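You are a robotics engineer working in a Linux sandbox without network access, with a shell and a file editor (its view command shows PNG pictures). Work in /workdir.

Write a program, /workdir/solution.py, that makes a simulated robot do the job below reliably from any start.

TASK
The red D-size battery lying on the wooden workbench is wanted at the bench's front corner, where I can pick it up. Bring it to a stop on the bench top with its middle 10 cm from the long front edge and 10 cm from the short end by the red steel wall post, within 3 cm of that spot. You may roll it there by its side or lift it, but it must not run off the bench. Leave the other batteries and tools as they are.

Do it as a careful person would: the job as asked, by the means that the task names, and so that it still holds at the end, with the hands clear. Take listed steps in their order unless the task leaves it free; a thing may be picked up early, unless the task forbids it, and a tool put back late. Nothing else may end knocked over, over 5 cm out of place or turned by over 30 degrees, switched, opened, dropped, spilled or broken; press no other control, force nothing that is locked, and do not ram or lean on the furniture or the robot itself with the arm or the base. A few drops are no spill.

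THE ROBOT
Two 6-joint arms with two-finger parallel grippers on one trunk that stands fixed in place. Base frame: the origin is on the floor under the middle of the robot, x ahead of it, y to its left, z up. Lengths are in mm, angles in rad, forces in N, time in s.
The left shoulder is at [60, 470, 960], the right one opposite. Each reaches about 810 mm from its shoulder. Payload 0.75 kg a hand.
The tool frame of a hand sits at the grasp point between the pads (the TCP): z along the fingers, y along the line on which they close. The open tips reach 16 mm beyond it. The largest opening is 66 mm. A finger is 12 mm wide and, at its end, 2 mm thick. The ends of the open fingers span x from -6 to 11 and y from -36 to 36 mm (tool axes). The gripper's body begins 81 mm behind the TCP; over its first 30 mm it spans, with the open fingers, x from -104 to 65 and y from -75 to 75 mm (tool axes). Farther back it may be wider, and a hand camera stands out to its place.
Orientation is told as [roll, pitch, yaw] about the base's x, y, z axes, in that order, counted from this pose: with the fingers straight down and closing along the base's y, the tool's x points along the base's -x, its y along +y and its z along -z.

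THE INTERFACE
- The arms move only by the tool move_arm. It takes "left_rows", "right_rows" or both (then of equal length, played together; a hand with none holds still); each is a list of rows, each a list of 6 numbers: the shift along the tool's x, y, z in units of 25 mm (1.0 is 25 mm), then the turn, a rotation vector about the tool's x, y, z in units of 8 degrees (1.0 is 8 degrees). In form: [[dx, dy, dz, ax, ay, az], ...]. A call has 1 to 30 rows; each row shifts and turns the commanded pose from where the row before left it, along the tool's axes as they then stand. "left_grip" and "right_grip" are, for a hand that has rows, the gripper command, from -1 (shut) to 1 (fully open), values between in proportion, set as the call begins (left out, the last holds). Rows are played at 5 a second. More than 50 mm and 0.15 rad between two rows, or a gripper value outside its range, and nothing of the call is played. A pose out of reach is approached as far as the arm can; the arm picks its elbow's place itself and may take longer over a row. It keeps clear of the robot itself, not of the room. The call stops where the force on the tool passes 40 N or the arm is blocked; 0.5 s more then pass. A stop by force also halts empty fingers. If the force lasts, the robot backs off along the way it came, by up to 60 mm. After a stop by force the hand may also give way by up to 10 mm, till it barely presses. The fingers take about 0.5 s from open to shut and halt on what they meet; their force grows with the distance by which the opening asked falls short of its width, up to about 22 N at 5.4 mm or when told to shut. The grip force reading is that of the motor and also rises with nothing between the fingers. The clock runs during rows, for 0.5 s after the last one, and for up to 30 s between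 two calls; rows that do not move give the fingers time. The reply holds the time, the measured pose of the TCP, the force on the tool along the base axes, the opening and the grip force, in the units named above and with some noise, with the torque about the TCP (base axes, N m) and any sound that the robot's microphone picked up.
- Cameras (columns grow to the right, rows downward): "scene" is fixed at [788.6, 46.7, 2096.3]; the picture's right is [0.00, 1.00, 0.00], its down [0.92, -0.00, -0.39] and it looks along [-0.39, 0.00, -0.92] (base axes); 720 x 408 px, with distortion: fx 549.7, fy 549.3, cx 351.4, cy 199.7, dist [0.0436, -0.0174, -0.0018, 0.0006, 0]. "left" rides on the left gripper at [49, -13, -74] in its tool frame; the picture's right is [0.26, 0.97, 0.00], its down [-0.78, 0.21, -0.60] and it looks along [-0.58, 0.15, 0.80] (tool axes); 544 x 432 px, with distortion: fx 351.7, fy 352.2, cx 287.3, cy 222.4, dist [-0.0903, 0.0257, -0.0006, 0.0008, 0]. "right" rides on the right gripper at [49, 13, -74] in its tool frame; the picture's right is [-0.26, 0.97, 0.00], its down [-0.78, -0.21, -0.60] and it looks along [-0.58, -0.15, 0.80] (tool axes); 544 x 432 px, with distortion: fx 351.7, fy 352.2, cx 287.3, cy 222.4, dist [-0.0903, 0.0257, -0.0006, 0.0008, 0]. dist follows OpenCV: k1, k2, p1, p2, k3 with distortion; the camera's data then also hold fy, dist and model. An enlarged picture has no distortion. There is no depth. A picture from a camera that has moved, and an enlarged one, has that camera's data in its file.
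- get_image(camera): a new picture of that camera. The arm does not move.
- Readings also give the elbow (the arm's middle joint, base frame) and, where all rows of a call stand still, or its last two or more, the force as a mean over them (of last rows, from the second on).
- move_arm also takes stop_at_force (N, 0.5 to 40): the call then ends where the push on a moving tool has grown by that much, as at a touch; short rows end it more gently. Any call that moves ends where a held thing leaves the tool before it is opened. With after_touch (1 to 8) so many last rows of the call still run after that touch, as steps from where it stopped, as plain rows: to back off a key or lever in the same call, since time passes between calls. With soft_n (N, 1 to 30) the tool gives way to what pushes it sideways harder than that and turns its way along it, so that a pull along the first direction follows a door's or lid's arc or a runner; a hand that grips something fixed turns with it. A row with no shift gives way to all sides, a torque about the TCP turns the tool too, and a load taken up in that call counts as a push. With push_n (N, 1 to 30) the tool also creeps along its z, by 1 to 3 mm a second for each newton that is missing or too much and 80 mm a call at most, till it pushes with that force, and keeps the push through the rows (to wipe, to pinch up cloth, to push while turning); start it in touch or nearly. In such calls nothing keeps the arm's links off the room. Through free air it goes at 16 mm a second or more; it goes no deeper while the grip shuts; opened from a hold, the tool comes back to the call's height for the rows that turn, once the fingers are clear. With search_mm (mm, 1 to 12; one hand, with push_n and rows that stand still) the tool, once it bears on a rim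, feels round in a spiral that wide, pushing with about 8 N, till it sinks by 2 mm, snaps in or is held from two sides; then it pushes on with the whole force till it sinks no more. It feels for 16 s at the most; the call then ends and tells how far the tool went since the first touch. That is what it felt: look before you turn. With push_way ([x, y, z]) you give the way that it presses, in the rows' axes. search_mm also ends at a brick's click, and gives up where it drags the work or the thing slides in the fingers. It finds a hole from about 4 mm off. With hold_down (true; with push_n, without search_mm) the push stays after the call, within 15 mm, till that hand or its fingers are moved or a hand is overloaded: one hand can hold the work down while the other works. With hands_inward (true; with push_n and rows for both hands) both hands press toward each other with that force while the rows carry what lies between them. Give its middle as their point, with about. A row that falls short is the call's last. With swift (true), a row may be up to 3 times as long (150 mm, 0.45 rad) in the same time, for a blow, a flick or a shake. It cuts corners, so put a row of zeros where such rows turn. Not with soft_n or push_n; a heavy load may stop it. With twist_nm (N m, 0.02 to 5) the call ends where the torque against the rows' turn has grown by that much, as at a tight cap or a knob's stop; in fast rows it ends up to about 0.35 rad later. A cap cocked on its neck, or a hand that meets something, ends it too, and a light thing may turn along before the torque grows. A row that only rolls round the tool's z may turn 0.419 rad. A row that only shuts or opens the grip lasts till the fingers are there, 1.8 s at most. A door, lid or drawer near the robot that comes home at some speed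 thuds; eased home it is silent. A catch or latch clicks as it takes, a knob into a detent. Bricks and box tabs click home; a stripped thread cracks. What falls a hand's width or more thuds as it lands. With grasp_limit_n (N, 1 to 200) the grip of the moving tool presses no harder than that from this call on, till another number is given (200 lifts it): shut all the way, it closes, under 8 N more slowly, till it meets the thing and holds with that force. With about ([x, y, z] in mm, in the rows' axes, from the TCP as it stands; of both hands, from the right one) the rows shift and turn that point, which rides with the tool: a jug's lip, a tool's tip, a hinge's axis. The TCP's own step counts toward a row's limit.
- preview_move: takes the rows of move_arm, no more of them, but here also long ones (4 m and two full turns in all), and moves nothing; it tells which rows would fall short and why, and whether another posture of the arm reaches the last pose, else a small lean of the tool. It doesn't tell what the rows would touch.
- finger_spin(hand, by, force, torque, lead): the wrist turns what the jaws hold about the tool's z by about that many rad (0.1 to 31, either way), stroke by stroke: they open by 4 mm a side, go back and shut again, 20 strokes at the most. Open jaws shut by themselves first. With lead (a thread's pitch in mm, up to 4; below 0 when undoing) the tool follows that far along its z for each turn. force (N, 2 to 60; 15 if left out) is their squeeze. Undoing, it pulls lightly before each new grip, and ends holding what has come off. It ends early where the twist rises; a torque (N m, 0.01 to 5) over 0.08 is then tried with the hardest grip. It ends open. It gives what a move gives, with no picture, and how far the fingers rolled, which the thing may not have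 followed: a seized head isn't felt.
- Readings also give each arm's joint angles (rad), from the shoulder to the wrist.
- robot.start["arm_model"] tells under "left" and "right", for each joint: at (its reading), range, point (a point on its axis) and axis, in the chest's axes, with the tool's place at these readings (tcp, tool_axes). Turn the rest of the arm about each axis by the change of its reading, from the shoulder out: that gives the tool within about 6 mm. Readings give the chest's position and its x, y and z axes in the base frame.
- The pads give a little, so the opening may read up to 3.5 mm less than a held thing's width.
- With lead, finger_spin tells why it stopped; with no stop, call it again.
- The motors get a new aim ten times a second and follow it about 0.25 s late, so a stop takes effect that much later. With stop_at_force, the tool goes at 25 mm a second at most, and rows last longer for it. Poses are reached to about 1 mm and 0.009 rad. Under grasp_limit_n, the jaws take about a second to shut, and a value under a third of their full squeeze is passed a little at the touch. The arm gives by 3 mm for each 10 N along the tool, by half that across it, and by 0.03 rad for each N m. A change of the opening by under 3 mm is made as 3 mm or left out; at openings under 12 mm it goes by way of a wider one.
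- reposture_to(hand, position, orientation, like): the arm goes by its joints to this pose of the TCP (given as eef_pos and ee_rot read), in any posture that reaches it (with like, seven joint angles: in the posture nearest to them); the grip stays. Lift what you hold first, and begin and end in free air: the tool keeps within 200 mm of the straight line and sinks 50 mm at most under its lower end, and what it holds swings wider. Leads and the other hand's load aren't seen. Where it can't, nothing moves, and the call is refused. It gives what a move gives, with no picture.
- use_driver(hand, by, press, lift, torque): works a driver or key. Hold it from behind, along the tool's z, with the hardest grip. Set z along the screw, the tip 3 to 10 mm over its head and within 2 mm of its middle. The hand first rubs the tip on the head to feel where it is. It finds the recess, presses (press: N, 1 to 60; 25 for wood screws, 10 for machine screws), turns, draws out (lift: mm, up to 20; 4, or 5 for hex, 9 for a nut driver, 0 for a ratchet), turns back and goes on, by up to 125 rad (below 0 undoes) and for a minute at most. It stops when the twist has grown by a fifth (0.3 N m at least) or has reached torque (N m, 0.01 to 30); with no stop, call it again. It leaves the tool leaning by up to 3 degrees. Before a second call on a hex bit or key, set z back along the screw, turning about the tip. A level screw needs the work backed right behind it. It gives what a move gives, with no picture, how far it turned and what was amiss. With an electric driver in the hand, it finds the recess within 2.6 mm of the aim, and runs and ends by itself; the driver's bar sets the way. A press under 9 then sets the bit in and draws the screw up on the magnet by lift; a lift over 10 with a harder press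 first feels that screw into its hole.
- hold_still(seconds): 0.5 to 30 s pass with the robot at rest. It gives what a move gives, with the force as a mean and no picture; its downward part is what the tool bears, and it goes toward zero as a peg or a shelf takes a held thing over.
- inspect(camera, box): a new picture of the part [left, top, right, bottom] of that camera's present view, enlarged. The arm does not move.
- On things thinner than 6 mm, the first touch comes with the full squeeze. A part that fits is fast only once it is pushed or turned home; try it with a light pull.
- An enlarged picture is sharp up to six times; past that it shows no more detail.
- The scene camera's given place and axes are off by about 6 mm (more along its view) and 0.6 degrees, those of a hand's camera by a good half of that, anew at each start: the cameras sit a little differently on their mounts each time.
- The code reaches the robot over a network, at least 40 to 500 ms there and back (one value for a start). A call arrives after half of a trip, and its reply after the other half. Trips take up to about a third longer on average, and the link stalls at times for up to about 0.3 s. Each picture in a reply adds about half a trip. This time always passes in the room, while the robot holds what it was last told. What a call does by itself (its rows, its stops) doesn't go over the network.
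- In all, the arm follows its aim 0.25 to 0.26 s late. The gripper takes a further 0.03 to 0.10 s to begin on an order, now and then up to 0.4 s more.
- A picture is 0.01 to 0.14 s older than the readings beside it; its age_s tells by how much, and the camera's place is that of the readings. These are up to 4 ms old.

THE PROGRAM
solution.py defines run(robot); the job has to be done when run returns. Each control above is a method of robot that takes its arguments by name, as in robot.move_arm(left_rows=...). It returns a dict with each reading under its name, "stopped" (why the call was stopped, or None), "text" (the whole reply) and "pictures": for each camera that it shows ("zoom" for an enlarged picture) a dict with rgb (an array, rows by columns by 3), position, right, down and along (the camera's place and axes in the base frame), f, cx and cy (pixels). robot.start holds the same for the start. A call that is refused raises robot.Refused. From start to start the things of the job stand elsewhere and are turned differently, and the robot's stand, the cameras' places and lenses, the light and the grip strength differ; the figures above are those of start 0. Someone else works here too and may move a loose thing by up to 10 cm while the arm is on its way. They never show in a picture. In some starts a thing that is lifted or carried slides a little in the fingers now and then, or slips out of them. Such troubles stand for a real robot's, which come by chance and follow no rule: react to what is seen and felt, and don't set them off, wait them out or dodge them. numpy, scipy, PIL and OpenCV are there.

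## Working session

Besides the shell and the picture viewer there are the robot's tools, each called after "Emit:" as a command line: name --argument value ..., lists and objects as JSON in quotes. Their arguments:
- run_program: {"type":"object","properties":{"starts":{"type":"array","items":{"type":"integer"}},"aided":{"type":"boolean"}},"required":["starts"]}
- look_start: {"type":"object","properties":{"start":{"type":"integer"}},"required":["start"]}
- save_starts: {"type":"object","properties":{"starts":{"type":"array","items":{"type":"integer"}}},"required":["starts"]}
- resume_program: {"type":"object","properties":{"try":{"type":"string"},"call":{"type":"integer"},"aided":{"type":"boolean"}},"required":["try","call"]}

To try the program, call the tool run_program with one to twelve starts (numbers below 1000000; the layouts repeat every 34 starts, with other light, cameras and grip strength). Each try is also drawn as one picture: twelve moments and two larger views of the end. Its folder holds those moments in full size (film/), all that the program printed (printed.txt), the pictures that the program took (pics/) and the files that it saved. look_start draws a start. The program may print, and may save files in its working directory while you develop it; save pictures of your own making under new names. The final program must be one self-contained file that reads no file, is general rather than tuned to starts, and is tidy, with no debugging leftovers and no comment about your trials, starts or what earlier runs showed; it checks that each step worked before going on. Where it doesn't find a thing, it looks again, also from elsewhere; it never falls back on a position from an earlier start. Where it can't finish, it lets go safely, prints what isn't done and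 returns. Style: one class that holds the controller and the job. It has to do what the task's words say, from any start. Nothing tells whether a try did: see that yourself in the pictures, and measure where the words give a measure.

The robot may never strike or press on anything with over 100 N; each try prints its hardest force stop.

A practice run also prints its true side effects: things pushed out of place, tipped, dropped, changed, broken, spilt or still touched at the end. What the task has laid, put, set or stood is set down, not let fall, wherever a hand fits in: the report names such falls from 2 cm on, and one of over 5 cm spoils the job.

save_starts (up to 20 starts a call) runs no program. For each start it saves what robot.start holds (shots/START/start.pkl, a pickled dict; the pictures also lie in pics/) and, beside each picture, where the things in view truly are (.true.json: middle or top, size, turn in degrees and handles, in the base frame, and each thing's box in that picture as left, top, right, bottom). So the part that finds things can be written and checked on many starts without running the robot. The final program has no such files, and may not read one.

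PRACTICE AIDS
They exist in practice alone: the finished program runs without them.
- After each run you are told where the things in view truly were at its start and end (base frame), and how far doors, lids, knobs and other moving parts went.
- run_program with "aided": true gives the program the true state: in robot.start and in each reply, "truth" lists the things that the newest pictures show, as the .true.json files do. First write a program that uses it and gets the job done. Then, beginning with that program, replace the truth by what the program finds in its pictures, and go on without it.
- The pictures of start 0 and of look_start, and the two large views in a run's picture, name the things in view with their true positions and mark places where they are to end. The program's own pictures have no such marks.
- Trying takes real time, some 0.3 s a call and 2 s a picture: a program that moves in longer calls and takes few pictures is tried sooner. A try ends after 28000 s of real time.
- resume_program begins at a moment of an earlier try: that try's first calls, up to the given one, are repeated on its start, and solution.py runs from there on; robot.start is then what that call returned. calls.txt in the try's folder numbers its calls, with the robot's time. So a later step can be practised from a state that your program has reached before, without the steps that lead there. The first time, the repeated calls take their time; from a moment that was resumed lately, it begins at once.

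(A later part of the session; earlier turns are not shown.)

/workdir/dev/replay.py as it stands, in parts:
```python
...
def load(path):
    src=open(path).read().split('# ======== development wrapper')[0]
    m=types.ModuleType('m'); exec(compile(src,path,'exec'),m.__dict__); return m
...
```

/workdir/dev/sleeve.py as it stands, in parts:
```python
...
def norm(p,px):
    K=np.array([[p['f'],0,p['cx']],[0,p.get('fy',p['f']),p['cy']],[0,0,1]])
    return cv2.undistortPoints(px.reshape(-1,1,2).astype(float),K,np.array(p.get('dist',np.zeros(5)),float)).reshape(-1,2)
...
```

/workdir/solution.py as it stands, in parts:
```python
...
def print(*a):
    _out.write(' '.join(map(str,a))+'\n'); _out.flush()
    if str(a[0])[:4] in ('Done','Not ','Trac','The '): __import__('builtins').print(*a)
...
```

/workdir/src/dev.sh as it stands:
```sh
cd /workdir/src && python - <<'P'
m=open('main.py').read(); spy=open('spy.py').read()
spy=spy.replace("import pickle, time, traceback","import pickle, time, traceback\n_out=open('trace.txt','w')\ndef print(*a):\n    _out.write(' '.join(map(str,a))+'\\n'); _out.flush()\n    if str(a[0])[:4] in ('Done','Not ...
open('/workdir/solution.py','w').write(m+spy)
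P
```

```bash
cd /workdir && python dev/score.py 014; cat runs/014_start6/trace.txt | cut -c1-220; echo; cat runs/014_start10/trace.txt | cut -c1-220
```

```text
014_start4 yaw 0.0 from [ 93. 172.] 337 to  [100. 102.] MISS 2 grips 1 ['lT'] calls 60 stops 0 | Done: the battery rests 3 mm from the spot; the hands are cl
014_start6 yaw -45.0 from [ 65. 218.] 199 to  [100.  98.] MISS 2 grips 1 ['rT', 'lT'] calls 83 stops 0 | Done: the battery rests 5 mm from the spot; the hands are cl
014_start7 yaw -45.0 from [127. 168.] 136 to  [104. 103.] MISS 5 grips 1 ['rT'] calls 58 stops 0 | Done: the battery rests 1 mm from the spot; the hands are cl
014_start8 yaw -45.0 from [107. 217.] 124 to  [106. 101.] MISS 6 grips 1 ['rT'] calls 65 stops 0 | Done: the battery rests 2 mm from the spot; the hands are cl
014_start9 yaw 0.0 from [125. 208.] 216 to  [105. 100.] MISS 5 grips 1 ['lT'] calls 61 stops 0 | Done: the battery rests 4 mm from the spot; the hands are cl
014_start10 yaw -45.0 from [ 65. 233.] 349 to  [104. 101.] MISS 4 grips 2 ['rT', 'lT'] calls 91 stops 1 | Done: the battery rests 1 mm from the spot; the hands are cl
[  6    16s cpu 0.2] _battery_in scene [427.   16.7 957.8] uv [ 69.4 223.   37.8] yaw 154 fit 0.15 white 320 truth (array([427.,  24., 946.]), 154.0)
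[  6    16s cpu 0.6] _find_bench [227.2 -92.  941.3] -45.0 {'scene': array([0.2, 0.1], dtype=float32)}
[ 27    79s cpu 1.1] _match_grain 1219 across 0
[ 27    79s cpu 2.8] _fit_hand right True zero [ 0.  -0.1  0.1 -0.8 -2.  -1.6] mount [ 2.1  2.8 -3.7] [-0.3  0.  -0.1] shoulder [0. 0. 0.] level 930.4
[ 27    79s cpu 3.8] _measure_corner [238.5 -88.4 930.4] -44.75 shift [ 11.3   3.6 -10.9] goal [379.9 -87.8 930.4]
[ 27    79s cpu 1.2] _plan left cost 25 gap 66.0 tilt 38 roll 0 skew 0 grip [438.3  20.3 953.8] q [-56.   38.7  68.3  27.3  42.3 -45.5] place [100.  100.   23.4] via [ 82.7 158.9  41.4]
[ 49   149s cpu 2.5] _match_grain 4767 across 3128
[ 49   149s cpu 7.4] _fit_hand left True zero [-1.3 -0.1 -0.1  3.   0.6 -2. ] mount [-0.9 -1.7  1.3] [ 0.2 -0.1  0.7] shoulder [13.  -1.4  1.7] level 930.4
[ 52   166s cpu 0.5] _battery_in left [436.2  21.3 947. ] uv [ 63.2 217.1  16.6] yaw 154 fit 0.27 white 375 truth (array([427.,  24., 946.]), 154.0)
[ 52   166s cpu 1.0] _plan left cost 12 gap 66.0 tilt 30 roll 0 skew 0 grip [436.2  21.3 953.8] q [-55.8  39.7  63.8  18.3  51.2 -37.7] place [100.  100.   23.4] via [ 76.  168.8  41.4]
[ 54   173s cpu 0.6] _battery_in left [436.3  22.1 947.7] uv [ 62.7 217.8  17.3] yaw 153 fit 0.21 white 360 truth (array([427.,  24., 946.]), 154.0)
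[ 54   173s cpu 1.0] _plan left cost 7 gap 66.0 tilt 30 roll 0 skew 0 grip [436.3  22.1 953.8] q [-55.7  39.5  64.1  18.1  50.9 -37.2] place [100.  100.   23.4] via [ 75.4 169.4  41.4]
[ 54   173s cpu 0.0] _set_gap 66 -> 66.0
[ 56   178s cpu 0.0] _glide True to h=61 err [-0.5  0.7 -0.3] 0.2 gap 66.0
[ 57   178s cpu 0.0] _still_there True
[ 58   181s cpu 0.0] _glide True to h=33 err [ 0.2  2.3 -2.2] 0.8 gap 66.0
[ 59   183s cpu 0.0] _glide True to h=23 err [-0.2 -1.5  0.7] 0.3 gap 66.0
[ 60   185s cpu 0.0] _set_gap 0 -> 32.2
[ 61   187s cpu 0.0] _glide True to h=41 err [-1.4  1.6 -3. ] 0.5 gap 32.2
[ 62   189s cpu 0.0] _glide True to h=41 err [ 1.4 -1.4  0.6] 0.4 gap 32.2
[ 63   192s cpu 0.0] _glide True to h=41 err [-0.7  1.3 -2.1] 0.4 gap 32.0
[ 64   194s cpu 0.0] _glide True to h=31 err [-0.  -1.6 -1. ] 0.1 gap 32.0
[ 65   196s cpu 0.0] _glide True to h=26 err [-0.8  0.4  0.7] 0.4 gap 32.0
[ 66   198s cpu 0.0] _glide True to h=23 err [-0.3 -0.1  1.1] 0.4 gap 32.0
[ 67   200s cpu 0.0] _set_gap 34 -> 34.0
[ 68   202s cpu 0.0] _set_gap 38 -> 37.1
[ 69   203s cpu 0.0] _set_gap 41 -> 41.0
[ 70   204s cpu 0.0] _set_gap 44 -> 44.2
[ 71   206s cpu 0.0] _set_gap 48 -> 48.1
[ 72   207s cpu 0.0] _set_gap 52 -> 52.1
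[ 73   208s cpu 0.0] _set_gap 66 -> 66.0
[ 75   213s cpu 0.0] _glide True to h=77 err [0.8 0.7 1.6] 0.6 gap 66.0
[ 75   213s cpu 0.0] _set_gap 66 -> 66.0
[ 76   213s cpu 0.4] _battery_in left [374.9 -87.  946.5] uv [96.  97.  16.1] yaw 122 fit 0.19 white 365 truth (array([367., -86., 946.]), 123.0)
[ 78   216s cpu 0.3] _battery_in left [374.9 -87.  946.5] uv [96.  97.1 16.1] yaw 122 fit 0.19 white 340 truth (array([367., -86., 946.]), 123.0)
[ 82   226s cpu 0.2] _battery_in scene [379.1 -89.2 946.9] uv [100.4  98.4  16.5] yaw 123 fit 0.16 white 293 truth (array([367., -86., 946.]), 123.0)
Done: the battery rests 5 mm from the spot; the hands are clear.

[  4    10s cpu 0.2] _battery_in scene [435.7  33.6 942.8] uv [ 63.6 231.1  22.8] yaw 305 fit 0.15 white 275 truth (array([438.,  34., 946.]), -56.0)
[  4    10s cpu 0.5] _find_bench [228.2 -83.  926.3] -45.0 {'scene': array([0.1, 0.2], dtype=float32)}
[ 25    67s cpu 0.9] _match_grain 902 across 0
[ 25    67s cpu 2.5] _fit_hand right True zero [ 0.  -0.2  0.1  1.3  0.5 -4.2] mount [-0.5 -0.8 -1.9] [-0.2  0.1 -0.1] shoulder [0. 0. 0.] level 931.2
[ 25    67s cpu 3.3] _measure_corner [226.1 -84.5 931.2] -44.25 shift [-2.1 -1.4  4.9] goal [367.5 -82.6 931.2]
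[ 25    67s cpu 1.0] _plan left cost 20 gap 66.0 tilt 30 roll 0 skew 0 grip [433.6  32.2 954.5] q [-48.3  37.4  67.1  -4.8  45.7   9.4] place [100.  100.   23.4] via [ 83.6 164.2  41.4]
[ 47   137s cpu 2.1] _match_grain 3813 across 2543
[ 47   137s cpu 6.3] _fit_hand left True zero [-0.7  0.2  0.   3.6  1.6 -0.6] mount [-3.9  4.6  0.7] [ 0.1  0.1 -0. ] shoulder [-3.2 -2.4 -2.7] level 931.2
[ 50   152s cpu 0.5] _battery_in left [432.5  37.3 946.8] uv [ 62.9 231.2  15.6] yaw 305 fit 0.32 white 339 truth (array([438.,  34., 946.]), -56.0)
[ 50   152s cpu 1.0] _plan left cost 8 gap 66.0 tilt 30 roll 0 skew 0 grip [432.5  37.3 954.5] q [-47.6  36.5  68.2  -5.3  45.7  10.2] place [100.  100.   23.4] via [ 75.2 182.8  41.4]
[ 52   157s cpu 0.4] _battery_in left [432.2  37.2 946.6] uv [ 62.7 231.   15.5] yaw 304 fit 0.23 white 306 truth (array([438.,  34., 946.]), -56.0)
[ 52   157s cpu 1.1] _plan left cost 3 gap 66.0 tilt 30 roll 0 skew 0 grip [432.2  37.2 954.5] q [-47.4  36.5  68.1  -5.9  45.8  11.4] place [100.  100.   23.4] via [ 75.  182.6  41.4]
[ 52   157s cpu 0.0] _set_gap 66 -> 66.0
[ 53   160s cpu 0.0] _glide True to h=61 err [ 1.1  0.4 -1. ] 0.2 gap 66.0
[ 54   160s cpu 0.0] _still_there True
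[ 55   162s cpu 0.0] _glide True to h=33 err [-0.6  1.9 -1.1] 0.3 gap 66.0
[ 56   164s cpu 0.0] _glide True to h=23 err [-1.  -0.2 -0.4] 0.3 gap 66.0
[ 57   166s cpu 0.0] _set_gap 0 -> 32.0
   !! 58 stopped in row 4 (left hand): the held thing left the tool; the commanded pose is now the measured one 
[ 58   168s cpu 0.0] _glide False to h=41 err [-0.6  1.7  7.6] 0.7 gap 0.0
[ 59   171s cpu 0.0] _glide True to h=99 err [-1.  -1.6 -3.5] 0.3 gap 0.0
[ 60   173s cpu 0.0] _set_gap 66 -> 65.6
[ 61   173s cpu 0.3] _battery_in left [430.5  39.3 947.3] uv [ 60.  231.3  16.1] yaw 303 fit 0.30 white 314 truth (array([437.,  36., 946.]), -57.0)
[ 61   173s cpu 1.0] _plan left cost 8 gap 66.0 tilt 30 roll 0 skew 0 grip [430.5  39.3 954.5] q [-47.2  36.   68.9  -6.8  45.6  13.2] place [100.  100.   23.4] via [ 80.  165.7  41.4]
[ 63   176s cpu 0.6] _battery_in left [430.1  39.4 946.5] uv [ 59.7 231.1  15.3] yaw 303 fit 0.25 white 300 truth (array([437.,  36., 946.]), -57.0)
[ 63   176s cpu 1.1] _plan left cost 3 gap 66.0 tilt 30 roll 0 skew 0 grip [430.1  39.4 954.5] q [-47.2  36.   69.   -6.9  45.6  13.5] place [100.  100.   23.4] via [ 79.9 165.5  41.4]
[ 63   176s cpu 0.0] _set_gap 66 -> 65.6
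[ 64   180s cpu 0.0] _glide True to h=61 err [ 0.2  2.  -2.4] 0.4 gap 65.6
[ 65   180s cpu 0.0] _still_there True
[ 66   182s cpu 0.0] _glide True to h=33 err [-0.2  0.5  1.4] 0.3 gap 65.6
[ 67   184s cpu 0.0] _glide True to h=23 err [ 0.2  0.3 -0.2] 0.3 gap 65.6
[ 68   185s cpu 0.0] _set_gap 0 -> 31.3
[ 69   187s cpu 0.0] _glide True to h=41 err [-0.1  1.2 -4.3] 0.7 gap 31.3
[ 70   189s cpu 0.0] _glide True to h=41 err [-0.7 -1.   0.5] 0.3 gap 31.3
[ 71   192s cpu 0.0] _glide True to h=41 err [ 0.4 -0.4 -1.6] 0.4 gap 31.3
[ 72   194s cpu 0.0] _glide True to h=31 err [ 0.3 -0.9  2.2] 0.1 gap 31.3
[ 73   196s cpu 0.0] _glide True to h=29 err [-0.4 -0.2 -3.7] 0.2 gap 31.3
[ 74   197s cpu 0.0] _glide True to h=21 err [-0.5 -0.3  4. ] 0.4 gap 31.3
[ 75   198s cpu 0.0] _set_gap 34 -> 34.3
[ 76   199s cpu 0.0] _set_gap 38 -> 37.1
[ 77   200s cpu 0.0] _set_gap 41 -> 41.1
[ 78   201s cpu 0.0] _set_gap 44 -> 44.2
[ 79   203s cpu 0.0] _set_gap 48 -> 48.3
[ 80   204s cpu 0.0] _set_gap 52 -> 52.4
[ 81   205s cpu 0.0] _set_gap 66 -> 66.0
[ 83   210s cpu 0.0] _glide True to h=75 err [ 0.7 -0.1  2. ] 0.4 gap 66.0
[ 83   210s cpu 0.0] _set_gap 66 -> 66.0
[ 84   210s cpu 0.3] _battery_in left [367.4 -83.8 947.6] uv [100.8  99.2  16.4] yaw 303 fit 0.25 white 339 truth (array([372., -87., 946.]), -57.0)
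[ 86   212s cpu 0.4] _battery_in left [367.4 -83.8 947.6] uv [100.7  99.1  16.4] yaw 302 fit 0.24 white 341 truth (array([372., -87., 946.]), -57.0)
[ 90   221s cpu 0.2] _battery_in scene [368.9 -89.3 947.7] uv [105.7  96.2  16.5] yaw 303 fit 0.12 white 288 truth (array([372., -87., 946.]), -57.0)
Done: the battery rests 1 mm from the spot; the hands are clear.
```

Emit:
run_program --starts '[12,14,15,18,19,20,22]' --aided true

```text
start 12: the program ran to its end; ended at 117 s after 56 calls; force stops 0; side effects: none; picture: runs/015_start12/film.png
truly, at the start (base frame, mm): d-size battery middle [349.0, 333.0, 946.0], turned -39.0 degrees; battery tester minus contact middle [431.0, 356.0, 957.0], slid to -0.0 (shut 0.0, open 8.0); battery tester middle [470.0, 378.0, 948.0], turned 0.0 degrees; d-size battery middle [370.0, 554.0, 950.0], turned 0.0 degrees; battery tester test button middle [522.0, 408.0, 967.0], slid to -0.0 (shut 0.0, open 4.0); d-size battery middle [370.0, 609.0, 950.0], turned 0.0 degrees; battery tray middle [408.0, 586.0, 937.0], turned -90.0 degrees; d-size battery middle [445.0, 609.0, 950.0], turned 0.0 degrees; left nail middle [660.0, 520.0, 1001.0], slid to 0.0 (shut 0.0, open 26.0)
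truly, at the end (base frame, mm): d-size battery middle [376.0, 206.0, 946.0], turned -39.0 degrees; battery tester minus contact middle [431.0, 356.0, 957.0], slid to -0.0 (shut 0.0, open 8.0); d-size battery middle [370.0, 554.0, 950.0], turned 0.0 degrees; battery tester middle [470.0, 378.0, 948.0], turned 0.0 degrees; battery tester test button middle [522.0, 408.0, 967.0], slid to -0.0 (shut 0.0, open 4.0); d-size battery middle [370.0, 609.0, 950.0], turned 0.0 degrees; battery tray middle [408.0, 586.0, 937.0], turned -90.0 degrees; d-size battery middle [445.0, 609.0, 950.0], turned 0.0 degrees
truly, parts that move: battery tester minus contact slides from 0 (shut) to 8 (open) mm: -0 at the start, -0 to -0 on the way, -0 at the end; battery tester test button slides from 0 (shut) to 4 (open) mm: -0 at the start, -0 to -0 on the way, -0 at the end; left nail slides from 0 (shut) to 26 (open) mm: 0 at the start, 0 to 0 on the way, 0 at the end; middle nail slides from 0 (shut) to 26 (open) mm: 0 at the start, 0 to 0 on the way, 0 at the end
Done: the battery rests 5 mm from the spot; the hands are clear.

start 14: the program ran to its end; ended at 217 s after 82 calls; force stops 0; side effects: cell red on the floor; picture: runs/015_start14/film.png
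truly, at the start (base frame, mm): d-size battery middle [460.0, -51.0, 946.0], turned -49.0 degrees; battery tester minus contact middle [593.0, -17.0, 957.0], slid to -0.0 (shut 0.0, open 8.0); battery tester middle [636.0, -29.0, 948.0], turned -45.0 degrees; battery tester test button middle [694.0, -45.0, 967.0], slid to -0.0 (shut 0.0, open 4.0)
truly, at the end (base frame, mm): d-size battery middle [296.0, 127.0, 17.0], turned -63.0 degrees
truly, parts that move: battery tester minus contact slides from 0 (shut) to 8 (open) mm: -0 at the start, -0 to -0 on the way, -0 at the end; battery tester test button slides from 0 (shut) to 4 (open) mm: -0 at the start, -0 to -0 on the way, -0 at the end; left nail slides from 0 (shut) to 26 (open) mm: 0 at the start, 0 to 0 on the way, 0 at the end; middle nail slides from 0 (shut) to 26 (open) mm: 0 at the start, 0 to 0 on the way, 0 at the end; right nail slides from 0 (shut) to 26 (open) mm: 0 at the start, 0 to 0 on the way, 0 at the end
Not done: the battery is not known to lie on the corner spot (it is nowhere to be seen).

start 15: the program ran to its end; ended at 162 s after 66 calls; force stops 0; side effects: none; picture: runs/015_start15/film.png
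truly, at the start (base frame, mm): d-size battery middle [489.0, -75.0, 946.0], turned -70.0 degrees; battery tester minus contact middle [627.0, -54.0, 957.0], slid to -0.0 (shut 0.0, open 8.0)
truly, at the end (base frame, mm): d-size battery middle [440.0, -162.0, 946.0], turned -72.0 degrees
truly, parts that move: battery tester minus contact slides from 0 (shut) to 8 (open) mm: -0 at the start, -0 to -0 on the way, -0 at the end; battery tester test button slides from 0 (shut) to 4 (open) mm: -0 at the start, -0 to -0 on the way, -0 at the end; left nail slides from 0 (shut) to 26 (open) mm: 0 at the start, 0 to 0 on the way, 0 at the end; middle nail slides from 0 (shut) to 26 (open) mm: 0 at the start, 0 to 0 on the way, 0 at the end
Done: the battery rests 4 mm from the spot; the hands are clear.

start 18: the program ran to its end; ended at 160 s after 68 calls; force stops 0; side effects: none; picture: runs/015_start18/film.png
truly, at the start (base frame, mm): d-size battery middle [464.0, 4.0, 946.0], turned -92.0 degrees; battery tester minus contact middle [646.0, 58.0, 957.0], slid to -0.0 (shut 0.0, open 8.0)
truly, at the end (base frame, mm): d-size battery middle [407.0, -55.0, 946.0], turned -92.0 degrees
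truly, parts that move: battery tester minus contact slides from 0 (shut) to 8 (open) mm: -0 at the start, -0 to -0 on the way, -0 at the end; battery tester test button slides from 0 (shut) to 4 (open) mm: -0 at the start, -0 to -0 on the way, -0 at the end; left nail slides from 0 (shut) to 26 (open) mm: 0 at the start, 0 to 0 on the way, 0 at the end
Done: the battery rests 4 mm from the spot; the hands are clear.

start 19: the program ran to its end; ended at 122 s after 57 calls; force stops 0; side effects: none; picture: runs/015_start19/film.png
truly, at the start (base frame, mm): d-size battery middle [457.0, -45.0, 946.0], turned 44.0 degrees; battery tester minus contact middle [587.0, 47.0, 957.0], slid to -0.0 (shut 0.0, open 8.0); battery tester middle [629.0, 35.0, 948.0], turned -45.0 degrees; battery tester test button middle [687.0, 20.0, 967.0], slid to -0.0 (shut 0.0, open 4.0)
truly, at the end (base frame, mm): d-size battery middle [409.0, -122.0, 946.0], turned 44.0 degrees; main bench top top [1167.0, -459.0, 930.0], turned -135.0 degrees
truly, parts that move: battery tester minus contact slides from 0 (shut) to 8 (open) mm: -0 at the start, -0 to -0 on the way, -0 at the end; battery tester test button slides from 0 (shut) to 4 (open) mm: -0 at the start, -0 to -0 on the way, -0 at the end; left nail slides from 0 (shut) to 26 (open) mm: 0 at the start, 0 to 0 on the way, 0 at the end; middle nail slides from 0 (shut) to 26 (open) mm: 0 at the start, 0 to 0 on the way, 0 at the end
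Done: the battery rests 2 mm from the spot; the hands are clear.

start 20: the program ran to its end; ended at 147 s after 59 calls; force stops 0; side effects: none; picture: runs/015_start20/film.png
truly, at the start (base frame, mm): d-size battery middle [525.0, -8.0, 946.0], turned 45.0 degrees; battery tester minus contact middle [611.0, 23.0, 957.0], slid to -0.0 (shut 0.0, open 8.0); battery tester middle [653.0, 11.0, 948.0], turned -45.0 degrees
truly, at the end (base frame, mm): d-size battery middle [370.0, -89.0, 946.0], turned 44.0 degrees
truly, parts that move: battery tester minus contact slides from 0 (shut) to 8 (open) mm: -0 at the start, -0 to -0 on the way, -0 at the end; battery tester test button slides from 0 (shut) to 4 (open) mm: -0 at the start, -0 to -0 on the way, -0 at the end; left nail slides from 0 (shut) to 26 (open) mm: 0 at the start, 0 to 0 on the way, 0 at the end; middle nail slides from 0 (shut) to 26 (open) mm: 0 at the start, 0 to 0 on the way, 0 at the end; right nail slides from 0 (shut) to 26 (open) mm: 0 at the start, 0 to 0 on the way, 0 at the end
Done: the battery rests 3 mm from the spot; the hands are clear.

start 22: the program ran to its end; ended at 228 s after 89 calls; force stops 0; side effects: none; picture: runs/015_start22/film.png
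truly, at the start (base frame, mm): d-size battery middle [495.0, 10.0, 946.0], turned -38.0 degrees; battery tester minus contact middle [603.0, 31.0, 957.0], slid to -0.0 (shut 0.0, open 8.0); battery tester middle [646.0, 19.0, 948.0], turned -45.0 degrees
truly, at the end (base frame, mm): d-size battery middle [408.0, -120.0, 946.0], turned -62.0 degrees
truly, parts that move: battery tester minus contact slides from 0 (shut) to 8 (open) mm: -0 at the start, -0 to -0 on the way, -0 at the end; battery tester test button slides from 0 (shut) to 4 (open) mm: -0 at the start, -0 to -0 on the way, -0 at the end; left nail slides from 0 (shut) to 26 (open) mm: 0 at the start, 0 to 0 on the way, 0 at the end; middle nail slides from 0 (shut) to 26 (open) mm: 0 at the start, 0 to 0 on the way, 0 at the end
Done: the battery rests 2 mm from the spot; the hands are clear.
```

```bash
cd /workdir && python dev/score.py 015
```

```text
015_start12 yaw 0.0 from [ 79. 233.] 321 to  [106. 106.] MISS 8 grips 1 ['lT'] calls 57 stops 0 | Done: the battery rests 5 mm from the spot; the hands are cl
015_start14 yaw -45.0 from [ 92. 189.] 356 to  [-150.  199.] MISS 269 grips 0 ['rT', 'lT'] calls 83 stops 0 | Not done: the battery is not known to lie on the corner spot
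015_start15 yaw -45.0 from [ 79. 193.] 335 to  [106.  97.] MISS 7 grips 1 ['rT'] calls 67 stops 0 | Done: the battery rests 4 mm from the spot; the hands are cl
015_start18 yaw -45.0 from [105. 181.] 313 to  [106.  99.] MISS 7 grips 1 ['rT'] calls 69 stops 0 | Done: the battery rests 4 mm from the spot; the hands are cl
015_start19 yaw -45.0 from [ 85. 191.] 89 to  [106. 103.] MISS 6 grips 1 ['rT'] calls 58 stops 0 | Done: the battery rests 2 mm from the spot; the hands are cl
015_start20 yaw -45.0 from [157. 265.] 90 to  [104.  98.] MISS 5 grips 1 ['rT'] calls 60 stops 0 | Done: the battery rests 3 mm from the spot; the hands are cl
015_start22 yaw -45.0 from [ 73. 257.] 7 to  [104. 103.] MISS 5 grips 1 ['rT', 'lT'] calls 90 stops 0 | Done: the battery rests 2 mm from the spot; the hands are cl
```

```bash
cd /workdir && cat runs/015_start14/trace.txt | cut -c1-220; cat dev/t_bat.py; python dev/t_bat.py 015_start14 0 60; ls runs/015_start14/pics | head -50
```

```text
[  5    16s cpu 0.2] _battery_in scene [467.3 -50.5 959.9] uv [ 94.9 192.8  39.9] yaw 312 fit 0.21 white 296 truth (array([460., -51., 946.]), -49.0)
[  5    16s cpu 0.6] _find_bench [ 271.7 -123.4  943.4] -43.5 {'scene': array([0.2, 0.2], dtype=float32)}
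[ 26    72s cpu 0.9] _match_grain 876 across 0
[ 26    72s cpu 2.5] _fit_hand right True zero [ 0.  -0.2 -0.1 -1.5 -0.6 -3. ] mount [-6.3  2.1  5.3] [ 0.1  0.1 -0.1] shoulder [0. 0. 0.] level 932.0
[ 26    72s cpu 3.3] _measure_corner [ 270.9 -123.4  932. ] -45.5 shift [ -0.7   0.  -11.4] goal [ 412.4 -124.6  932. ]
[ 26    72s cpu 1.0] _plan left cost 28 gap 66.0 tilt 45 roll 0 skew 0 grip [466.6 -50.5 955.1] q [-53.   48.1  55.    6.2  32.2  -8.6] place [100.  100.   23.1] via [ 92.6 145.3  41.1]
[ 48   135s cpu 2.7] _match_grain 4403 across 2808
[ 48   135s cpu 8.8] _fit_hand left True zero [ 0.   0.3 -0.5 -1.7  0.1  2.4] mount [ 2.   2.6 -2.2] [ 0.1 -0.1 -0.1] shoulder [8.9 1.1 3.1] level 932.0
[ 50   151s cpu 0.6] _battery_in left None
[ 52   154s cpu 0.2] _battery_in left None
[ 54   159s cpu 0.0] _battery_in left None
[ 58   168s cpu 0.2] _battery_in scene None
[ 60   168s cpu 0.2] _battery_in scene None
[ 63   176s cpu 0.0] _battery_in right None
[ 65   179s cpu 0.0] _battery_in right None
[ 67   180s cpu 0.0] _battery_in right None
[ 69   183s cpu 0.2] _battery_in right None
[ 71   186s cpu 0.1] _battery_in right None
[ 76   202s cpu 0.6] _battery_in left None
[ 78   205s cpu 0.7] _battery_in left None
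[ 80   209s cpu 0.4] _battery_in left None
Not done: the battery is not known to lie on the corner spot (it is nowhere to be seen).
import pickle,numpy as np,sys
L=pickle.load(open(f'../runs/{sys.argv[1]}/log.pkl','rb'))
for i in range(int(sys.argv[2]),int(sys.argv[3])+1):
    n,k,r=L[i]
    if 't' not in r: continue
    a='left' if 'left_rows' in k else 'right' if 'right_rows' in k else a
    B=[t for t in r.get('truth',[]) if t['name']=='d-size battery']
    B=min(B,key=lambda t:np.linalg.norm(np.array(t['centre'])-r[a+'_eef_pos'])) if B else None
    print(i,n,len(k.get(a+'_rows',[])),r['t'],r[a+'_eef_pos'],r[a+'_force'],r[a+'_finger_gap'],r[a+'_gripper_force'],B and (B['centre'],B['yaw'],B.get('tilt'),(np.array(B['centre'])-r[a+'_eef_pos']).round(1).tolist()),(r['stopped'] or '')[:70],r.get('sound',''))
000_left.json
000_left.png
000_right.json
000_right.png
000_scene.json
000_scene.png
006_scene.json
006_scene.png
007_zoom.json
007_zoom.png
012_right.json
012_right.png
015_right.json
015_right.png
018_right.json
018_right.png
022_right.json
022_right.png
024_right.json
024_right.png
027_right.json
027_right.png
030_right.json
030_right.png
033_right.json
033_right.png
036_right.json
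036_right.png
046_left.json
046_left.png
049_left.json
049_left.png
051_left.json
051_left.png
054_left.json
054_left.png
056_left.json
056_left.png
058_left.json
058_left.png
061_left.json
061_left.png
063_left.json
063_left.png
066_left.json
066_left.png
069_left.json
069_left.png
071_left.json
071_left.pngTraceback (most recent call last):
  File "/workdir/dev/t_bat.py", line 2, in <module>
    L=pickle.load(open(f'../runs/{sys.argv[1]}/log.pkl','rb'))
                  ~~~~^^^^^^^^^^^^^^^^^^^^^^^^^^^^^^^^^^^^^^^
FileNotFoundError: [Errno 2] No such file or directory: '../runs/015_start14/log.pkl'
```

View /workdir/runs/015_start14/film.png

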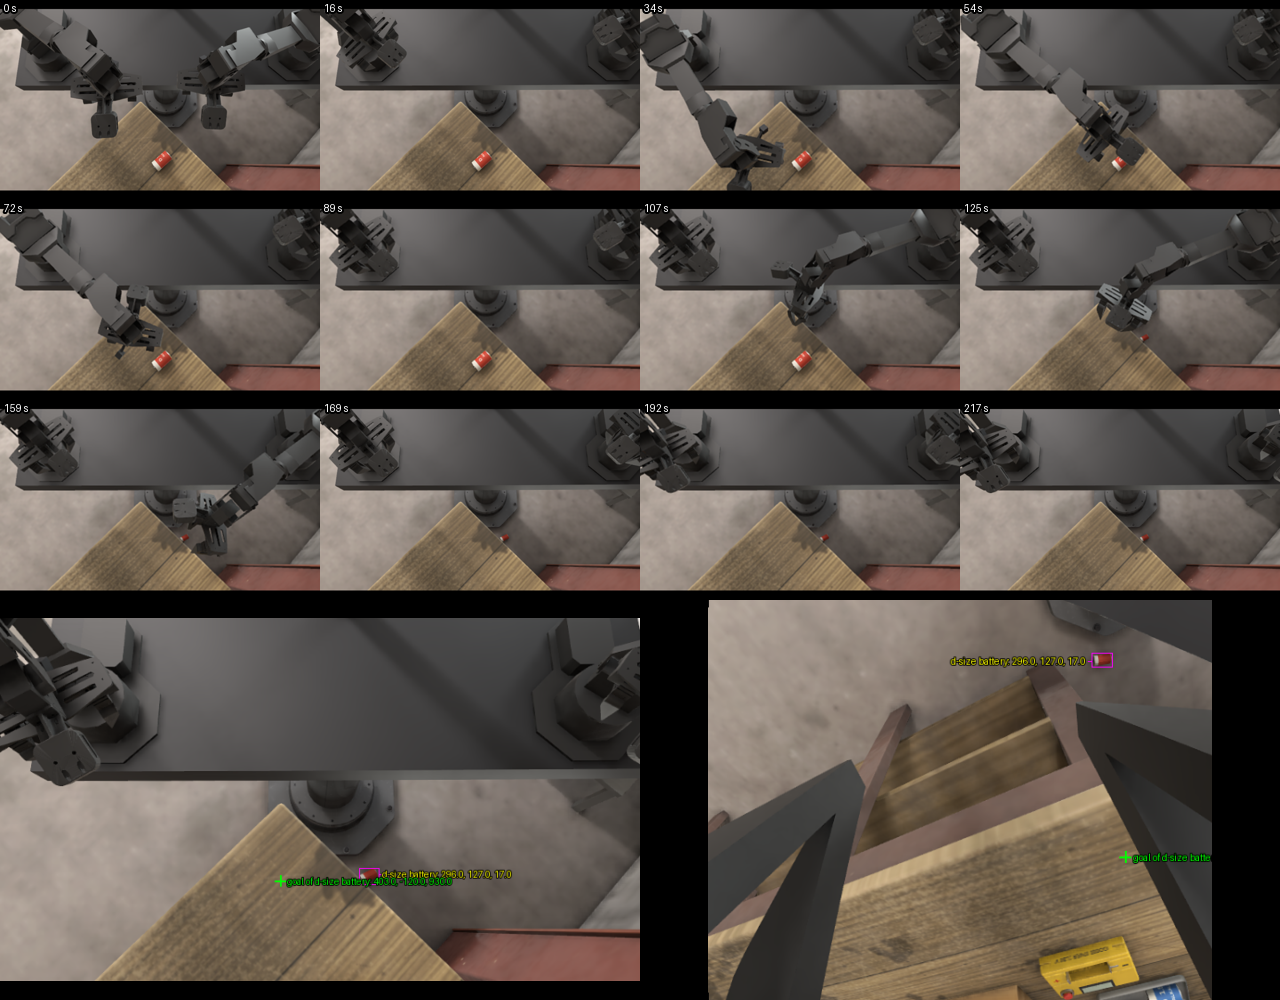

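```bash
cd /workdir/dev && python - <<'P'
import pickle,numpy as np
L=pickle.load(open('../runs/015_start14/log.pkl','rb'))
for i in range(26,52):
    n,k,r=L[i]
    B=[(t['centre'],t['yaw']) for t in r.get('truth',[]) if t['name']=='d-size battery']
    print(i,n,len(k.get('left_rows',k.get('right_rows',[]))),r.get('t'),r.get('left_eef_pos'),r.get('left_ee_rot'),r.get('left_force'),B,r.get('sound',''), list(r.get('pictures',{})))
print(L[42][2]['text'])
P
cat ../runs/015_start14/calls.txt | sed -n 36,66p | cut -c1-150
```

```text
26 get_image 0 None None None None [([460.0, -51.0, 946.0], -49.0), ([690.0, 166.0, 950.0], -45.0)]  ['right']
27 move_arm 30 83.0 [153.5, 294.9, 1131.6] [-0.002, -0.007, -1.07] [3.0, -7.3, 8.8] [([460.0, -51.0, 946.0], -49.0)]  []
28 move_arm 19 87.4 [153.5, 295.0, 1131.6] [-0.002, -0.007, -1.07] [3.1, -7.4, 8.3] [([460.0, -51.0, 946.0], -49.0)]  []
29 move_arm 3 88.7 [161.9, 296.2, 1128.8] [0.002, 0.0, -1.037] [-1.0, -1.2, 6.6] [([460.0, -51.0, 946.0], -49.0)]  []
30 move_arm 30 95.3 [275.7, 107.1, 1130.0] [0.303, -0.132, -2.213] [-7.3, 11.8, -7.8] [([460.0, -51.0, 946.0], -49.0)]  []
31 move_arm 25 100.9 [363.2, -44.6, 1044.2] [0.457, 0.251, -3.074] [-7.0, 10.8, -2.0] [([460.0, -51.0, 946.0], -49.0), ([690.0, 166.0, 950.0], -45.0)]  []
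32 get_image 0 None None None None [([460.0, -51.0, 946.0], -49.0)]  ['left']
33 move_arm 25 106.8 [331.4, -59.8, 1046.7] [0.576, -0.047, -2.037] [-6.3, 18.5, -4.5] [([460.0, -51.0, 946.0], -49.0)]  []
34 get_image 0 None None None None [([460.0, -51.0, 946.0], -49.0)]  ['left']
35 move_arm 17 111.1 [399.1, -50.6, 1029.2] [0.166, -0.629, -1.669] [-6.4, 6.9, -0.9] [([372.0, -38.0, 946.0], -6.0)]  []
36 get_image 0 None None None None [([362.0, -27.0, 946.0], -4.0)]  ['left']
37 move_arm 19 115.8 [352.8, -46.0, 1045.7] [0.0, -0.516, -1.059] [-6.0, 11.7, -3.4] [([296.0, 127.0, 17.0], -63.0)]  []
38 get_image 0 None None None None [([296.0, 127.0, 17.0], -63.0)]  ['left']
39 move_arm 6 117.8 [323.9, -14.5, 1076.0] [0.007, -0.398, -1.072] [4.1, -9.0, -3.3] [([296.0, 127.0, 17.0], -63.0)]  []
40 get_image 0 None None None None [([296.0, 127.0, 17.0], -63.0)]  ['left']
41 move_arm 8 120.3 [397.4, -12.0, 1043.7] [-0.007, -0.515, -0.96] [0.2, -2.1, 5.7] [([296.0, 127.0, 17.0], -63.0)]  []
42 get_image 0 None None None None [([296.0, 127.0, 17.0], -63.0)]  ['left']
43 move_arm 20 125.1 [354.0, -79.4, 1032.3] [-0.166, -0.622, -0.394] [-8.5, 22.5, -6.6] [([296.0, 127.0, 17.0], -63.0)]  []
44 get_image 0 None None None None [([296.0, 127.0, 17.0], -63.0)]  ['left']
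45 move_arm 16 129.2 [393.5, -22.8, 1048.5] [-0.583, -0.054, -0.043] [-12.0, 11.6, -5.4] [([296.0, 127.0, 17.0], -63.0)]  []
46 get_image 0 None None None None [([296.0, 127.0, 17.0], -63.0)]  ['left']
47 move_arm 26 135.3 [362.4, -42.1, 1046.1] [-0.467, 0.251, 0.998] [3.2, -3.1, 6.9] [([296.0, 127.0, 17.0], -63.0)]  []
48 get_image 0 None None None None [([296.0, 127.0, 17.0], -63.0), ([690.0, 166.0, 950.0], -45.0)]  ['left']
49 move_arm 28 150.6 [420.1, 4.7, 1040.8] [0.002, -0.515, -0.876] [-8.6, 11.2, -4.4] [([296.0, 127.0, 17.0], -63.0), ([690.0, 166.0, 950.0], -45.0), ([728.0, 205.0, 950.0], -45.0), ([782.0, 151.0, 950.0], -45.0)]  []
50 get_image 0 None None None None [([296.0, 127.0, 17.0], -63.0)]  ['left']
51 move_arm 12 154.4 [403.6, 28.7, 1088.2] [-0.342, -0.403, -0.128] [2.5, -2.3, -3.0] [([296.0, 127.0, 17.0], -63.0)]  []
taken
36 111.2 s get_image
37 115.8 s move_arm
38 115.9 s get_image
39 117.8 s move_arm
40 118.0 s get_image
41 120.3 s move_arm
42 120.4 s get_image
43 125.1 s move_arm
44 125.3 s get_image
45 129.2 s move_arm
46 129.3 s get_image
47 135.3 s move_arm
48 135.4 s get_image
49 150.6 s move_arm
50 150.7 s get_image
51 154.4 s move_arm
52 154.5 s get_image
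53 159.1 s move_arm
54 159.2 s get_image
55 166.0 s move_arm
56 168.0 s move_arm
57 168.2 s get_image
58 168.4 s inspect
59 168.8 s get_image
60 169.1 s inspect
61 170.6 s move_arm
62 176.2 s move_arm
63 176.3 s get_image
64 178.7 s move_arm
65 178.8 s get_image
66 180.4 s move_arm
```

```bash
cd /workdir/dev && python - <<'P'
import pickle,numpy as np
L=pickle.load(open('../runs/015_start14/log.pkl','rb'))
for i in (33,35,37):
    print(i,L[i][2]['text'][:900]); print([t for t in L[i][2]['truth'] if 'd-size' in t['name']]); print()
print(L[36][2]['truth']); print({k:v for k,v in L[36][2]['pictures']['left'].items() if k!='rgb'})
import glob
for d in sorted(glob.glob('../runs/01[0345]*'))+sorted(glob.glob('../runs/008*')):
    try: L=pickle.load(open(d+'/log.pkl','rb'))
    except Exception: continue
    last=None; T=L[0][2]
    for i,(n,k,r) in enumerate(L):
        if 't' in r: T=r
        B=[t for t in r.get('truth',[]) if t['name']=='d-size battery' and t['centre'][2]<948]
        if B:
            c=np.array(B[0]['centre'])
            if last is not None and np.linalg.norm(c-last[0])>3 and min(T['left_finger_gap'],T['right_finger_gap'])>60:
                print(d[8:],i,n,T['t'],'from',last,'to',c,B[0]['yaw'],'tcp dist',[round(float(np.linalg.norm(np.array(T[a+'_eef_pos'])-last[0]))) for a in ('left','right')])
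            last=(c,B[0]['yaw'])
P
ls ../runs/015_start14/film; cat ../runs/015_start14/printed.txt
```

```text
33 t: 106.8
left_eef_pos: [331.4, -59.8, 1046.7]
left_ee_rot: [0.576, -0.047, -2.037]
left_force: [-6.3, 18.5, -4.5]
left_moment: [0.1, 0.19, 0.0]
left_finger_gap: 66.0
left_gripper_force: 0.0
left_joint angles: [1.213, 0.55, 0.0, 0.923, -0.374, 1.222, -0.763]
left_elbow: [133.0, 275.9, 1185.0]
right_eef_pos: [198.2, -327.1, 1130.1]
right_ee_rot: [0.023, 0.018, 0.747]
right_force: [8.7, 7.8, 8.1]
right_moment: [0.2, -0.3, 0.0]
right_finger_gap: 66.0
right_gripper_force: 0.0
right_joint angles: [0.778, -0.487, 0.0, 1.799, 0.024, 1.847, 0.038]
right_elbow: [-2.9, -531.9, 1252.9]
left joints allow a turn about the tool's z of: [2.269, -3.665]
chest position: [-0.2, 0.1, 960.1]
chest axes: [[1.0, 0.0, 0.0], [0.0, 1.0, 0.0], [0.0, 0.0, 1.0]]
[{'name': 'd-size battery', 'centre': [460.0, -51.0, 946.0], 'size': [61.0, 33.0, 33.0], 'yaw': -49.0, 'tilt': 0, 'foot_top_z': [930.0, 963.0]}]

35 t: 111.1
left_eef_pos: [399.1, -50.6, 1029.2]
left_ee_rot: [0.166, -0.629, -1.669]
left_force: [-6.4, 6.9, -0.9]
left_moment: [-0.07, -0.2, 0.09]
left_finger_gap: 66.0
left_gripper_force: 0.1
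left_joint angles: [0.902, 0.572, 0.0, 0.969, 0.333, 1.038, -0.799]
left_elbow: [192.2, 303.1, 1180.1]
right_eef_pos: [198.2, -327.1, 1130.1]
right_ee_rot: [0.023, 0.018, 0.747]
right_force: [8.4, 7.1, 7.5]
right_moment: [0.19, -0.29, 0.03]
right_finger_gap: 66.0
right_gripper_force: 0.0
right_joint angles: [0.778, -0.487, 0.0, 1.799, 0.024, 1.847, 0.038]
right_elbow: [-2.9, -531.9, 1252.9]
left joints allow a turn about the tool's z of: [2.269, -3.84]
chest position: [-0.2, 0.1, 960.1]
chest axes: [[1.0, 0.0, 0.0], [0.0, 1.0, 0.0], [0.0, 0.0, 1.0]]
[{'name': 'd-size battery', 'centre': [372.0, -38.0, 946.0], 'size': [61.0, 33.0, 33.0], 'yaw': -6.0, 'tilt': 50, 'foot_top_z': [923.0, 970.0]}]

37 t: 115.8
left_eef_pos: [352.8, -46.0, 1045.7]
left_ee_rot: [0.0, -0.516, -1.059]
left_force: [-6.0, 11.7, -3.4]
left_moment: [-0.39, -0.12, -0.01]
left_finger_gap: 66.0
left_gripper_force: 0.0
left_joint angles: [1.054, 0.501, 0.0, 0.988, 0.003, 1.138, -0.007]
left_elbow: [157.0, 300.1, 1194.9]
right_eef_pos: [198.2, -327.1, 1130.1]
right_ee_rot: [0.023, 0.018, 0.747]
right_force: [8.1, 8.0, 8.1]
right_moment: [0.2, -0.29, -0.02]
right_finger_gap: 66.0
right_gripper_force: 0.1
right_joint angles: [0.778, -0.487, 0.0, 1.799, 0.024, 1.847, 0.038]
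right_elbow: [-2.9, -531.9, 1252.9]
left joints allow a turn about the tool's z of: [2.967, -2.967]
chest position: [-0.2, 0.1, 960.1]
chest axes: [[1.0, 0.0, 0.0], [0.0, 1.0, 0.0], [0.0, 0.0, 1.0]]
heard: thud
[{'name': 'd-size battery', 'centre': [296.0, 127.0, 17.0], 'size': [61.0, 33.0, 33.0], 'yaw': -63.0, 'tilt': 80, 'foot_top_z': [-3.0, 36.0]}]

[{'name': 'd-size battery', 'centre': [362.0, -27.0, 946.0], 'size': [61.0, 33.0, 33.0], 'yaw': -4.0, 'tilt': 6, 'foot_top_z': [928.0, 965.0]}]
{'position': array([ 382.1,   33.4, 1055.2]), 'right': array([ 0.9784,  0.2054, -0.0252]), 'down': array([ 0.0829, -0.2774,  0.9572]), 'along': array([ 0.1896, -0.9385, -0.2884]), 'f': 351.7, 'cx': 287.3, 'cy': 222.4, 'fy': 352.2, 'dist': array([-0.0903,  0.0257, -0.0006,  0.0008,  0.    ]), 'model': 'radial', 'age_s': 0.126}
010_start3 54 move_arm 156.4 from (array([501., 105., 946.]), 91.0) to [449.  61. 947.] 51.0 tcp dist [63, 564]
013_start16 51 move_arm 165.3 from (array([480., -67., 946.]), -32.0) to [453.  35. 947.] -77.0 tcp dist [82, 431]
013_start21 32 move_arm 92.3 from (array([548.,  60., 946.]), 58.0) to [499. -22. 947.] 58.0 tcp dist [657, 87]
015_start14 35 move_arm 111.1 from (array([460., -51., 946.]), -49.0) to [372. -38. 946.] -6.0 tcp dist [103, 423]
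015_start14 36 get_image 111.1 from (array([372., -38., 946.]), -6.0) to [362. -27. 946.] -4.0 tcp dist [88, 384]
015_start14 37 move_arm 115.8 from (array([362., -27., 946.]), -4.0) to [296. 127.  17.] -63.0 tcp dist [102, 388]
015_start22 53 move_arm 158.8 from (array([495.,  10., 946.]), -38.0) to [441.  11. 947.] -15.0 tcp dist [75, 487]
008_start2 37 move_arm 92.5 from (array([370., 197., 946.]), 63.0) to [381. 191. 947.] 63.0 tcp dist [6, 701]
008_start5 50 move_arm 112.1 from (array([ 406., -123.,  946.]), -131.0) to [ 409. -126.  947.] -131.0 tcp dist [520, 7]
00_0s.png
01_16s.png
02_34s.png
03_54s.png
04_72s.png
05_89s.png
06_107s.png
07_125s.png
08_159s.png
09_169s.png
10_192s.png
11_217s.png
Not done: the battery is not known to lie on the corner spot (it is nowhere to be seen).
```

```bash
cd /workdir/dev && python - <<'P'
import pickle,numpy as np,cv2
L=pickle.load(open('../runs/015_start14/log.pkl','rb'))
ims=[np.asarray(L[i][2]['pictures']['left']['rgb'],np.uint8) for i in (32,34,36,38)]
cv2.imwrite('/workdir/dev/s14.png',np.vstack([np.hstack(ims[:2]),np.hstack(ims[2:])])[...,::-1])
P
```

```text
(no output)
```

View /workdir/dev/s14.png

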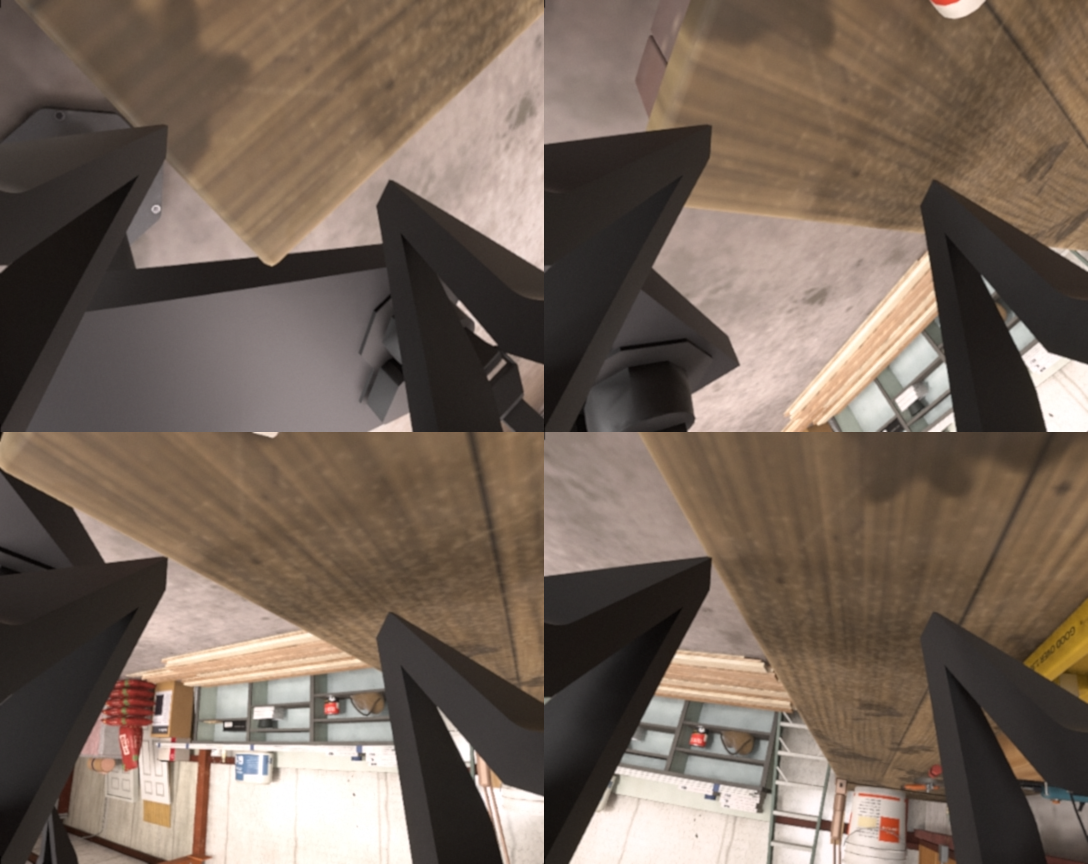

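```bash
cd /workdir/dev && python - <<'P'
import pickle,numpy as np
L=pickle.load(open('../runs/015_start14/log.pkl','rb'))
rows=L[35][1]['left_rows']
open('/workdir/solution.py','w').write(f'''
import numpy as np
from itertools import product
from scipy.spatial.transform import Rotation
ROWS={rows!r}
def run(robot):
    def show(tag,r):
        R=Rotation.from_euler("xyz",r["left_ee_rot"]).as_matrix()@np.diag([-1.,1,-1])
        pts=np.array(list(product((-6,11),(-36,36),(16,)))+list(product((-104,65),(-75,75),(-81,))))@R.T+r["left_eef_pos"]
        print(tag,r["t"],r["left_eef_pos"],"lowest point of hand %.0f"%pts[:,2].min(),r["left_force"],[(t["centre"],t["yaw"],t["tilt"]) for t in r.get("truth",[]) if t["name"]=="d-size battery"])
    for a,b in ((0,5),(5,9),(9,12),(12,13),(13,14),(14,15),(15,17)):
        show((a,b),robot.move_arm(left_rows=ROWS[a:b]))
    for i in range(4):
        show("still",robot.hold_still(seconds=0.5))
''')
P
```

```text
(no output)
```

Emit:
resume_program --try "015_start14" --call 34 --aided true

```text
start 14: the program ran to its end; ended at 120 s after 11 calls; force stops 0; side effects: cell red on the floor; picture: runs/016_start14/film.png
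truly, at the start (base frame, mm): d-size battery middle [460.0, -51.0, 946.0], turned -49.0 degrees; battery tester minus contact middle [593.0, -17.0, 957.0], slid to -0.0 (shut 0.0, open 8.0); battery tester middle [636.0, -29.0, 948.0], turned -45.0 degrees; battery tester test button middle [694.0, -45.0, 967.0], slid to -0.0 (shut 0.0, open 4.0)
truly, at the end (base frame, mm): d-size battery middle [296.0, 127.0, 17.0], turned -63.0 degrees; battery tester minus contact middle [593.0, -17.0, 957.0], slid to -0.0 (shut 0.0, open 8.0); battery tester middle [636.0, -29.0, 948.0], turned -45.0 degrees; battery tester test button middle [694.0, -45.0, 967.0], slid to -0.0 (shut 0.0, open 4.0); d-size battery middle [690.0, 166.0, 950.0], turned -45.0 degrees; battery tray middle [739.0, 162.0, 937.0], turned -135.0 degrees
truly, parts that move: battery tester minus contact slides from 0 (shut) to 8 (open) mm: -0 at the start, -0 to -0 on the way, -0 at the end; battery tester test button slides from 0 (shut) to 4 (open) mm: -0 at the start, -0 to -0 on the way, -0 at the end; left nail slides from 0 (shut) to 26 (open) mm: 0 at the start, 0 to 0 on the way, 0 at the end
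(0, 5) 108.8 [347.1, -55.1, 1056.8] lowest point of hand 1024 [9.8, -21.7, 5.5] [([460.0, -51.0, 946.0], -49.0, 0)]
(5, 9) 110.3 [365.2, -51.1, 1058.5] lowest point of hand 1028 [0.8, -4.5, 6.4] [([460.0, -51.0, 946.0], -49.0, 0)]
(9, 12) 111.7 [381.6, -51.3, 1046.1] lowest point of hand 1018 [-0.9, 1.4, 4.2] [([460.0, -51.0, 946.0], -49.0, 0)]
(12, 13) 112.7 [385.6, -52.2, 1042.3] lowest point of hand 1015 [2.3, -3.5, 6.2] [([460.0, -51.0, 946.0], -49.0, 0)]
(13, 14) 113.6 [390.8, -51.5, 1038.5] lowest point of hand 1013 [1.5, -2.8, 7.0] [([460.0, -51.0, 946.0], -49.0, 0)]
(14, 15) 114.4 [394.6, -50.4, 1034.0] lowest point of hand 1009 [1.3, -1.1, 5.0] [([460.0, -51.0, 946.0], -49.0, 0)]
(15, 17) 115.5 [398.7, -50.0, 1030.1] lowest point of hand 1006 [-6.5, 6.5, -0.3] [([372.0, -38.0, 946.0], -6.0, 50)]
still 116.7 [398.4, -49.8, 1027.0] lowest point of hand 1003 [-15.2, 16.2, -6.2] [([285.0, 122.0, 20.0], -63.0, 121)]
still 117.8 [398.4, -49.8, 1027.0] lowest point of hand 1003 [-14.6, 15.8, -5.7] [([296.0, 127.0, 17.0], -63.0, 80)]
still 118.9 [398.4, -49.8, 1027.0] lowest point of hand 1003 [-14.3, 17.7, -5.8] [([296.0, 127.0, 17.0], -63.0, 80)]
still 120.1 [398.4, -49.8, 1027.0] lowest point of hand 1003 [-14.8, 15.5, -5.2] [([296.0, 127.0, 17.0], -63.0, 80)]
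```

```bash
cd /workdir && sh src/dev.sh && wc -l solution.py
```

```text
918 solution.py
```

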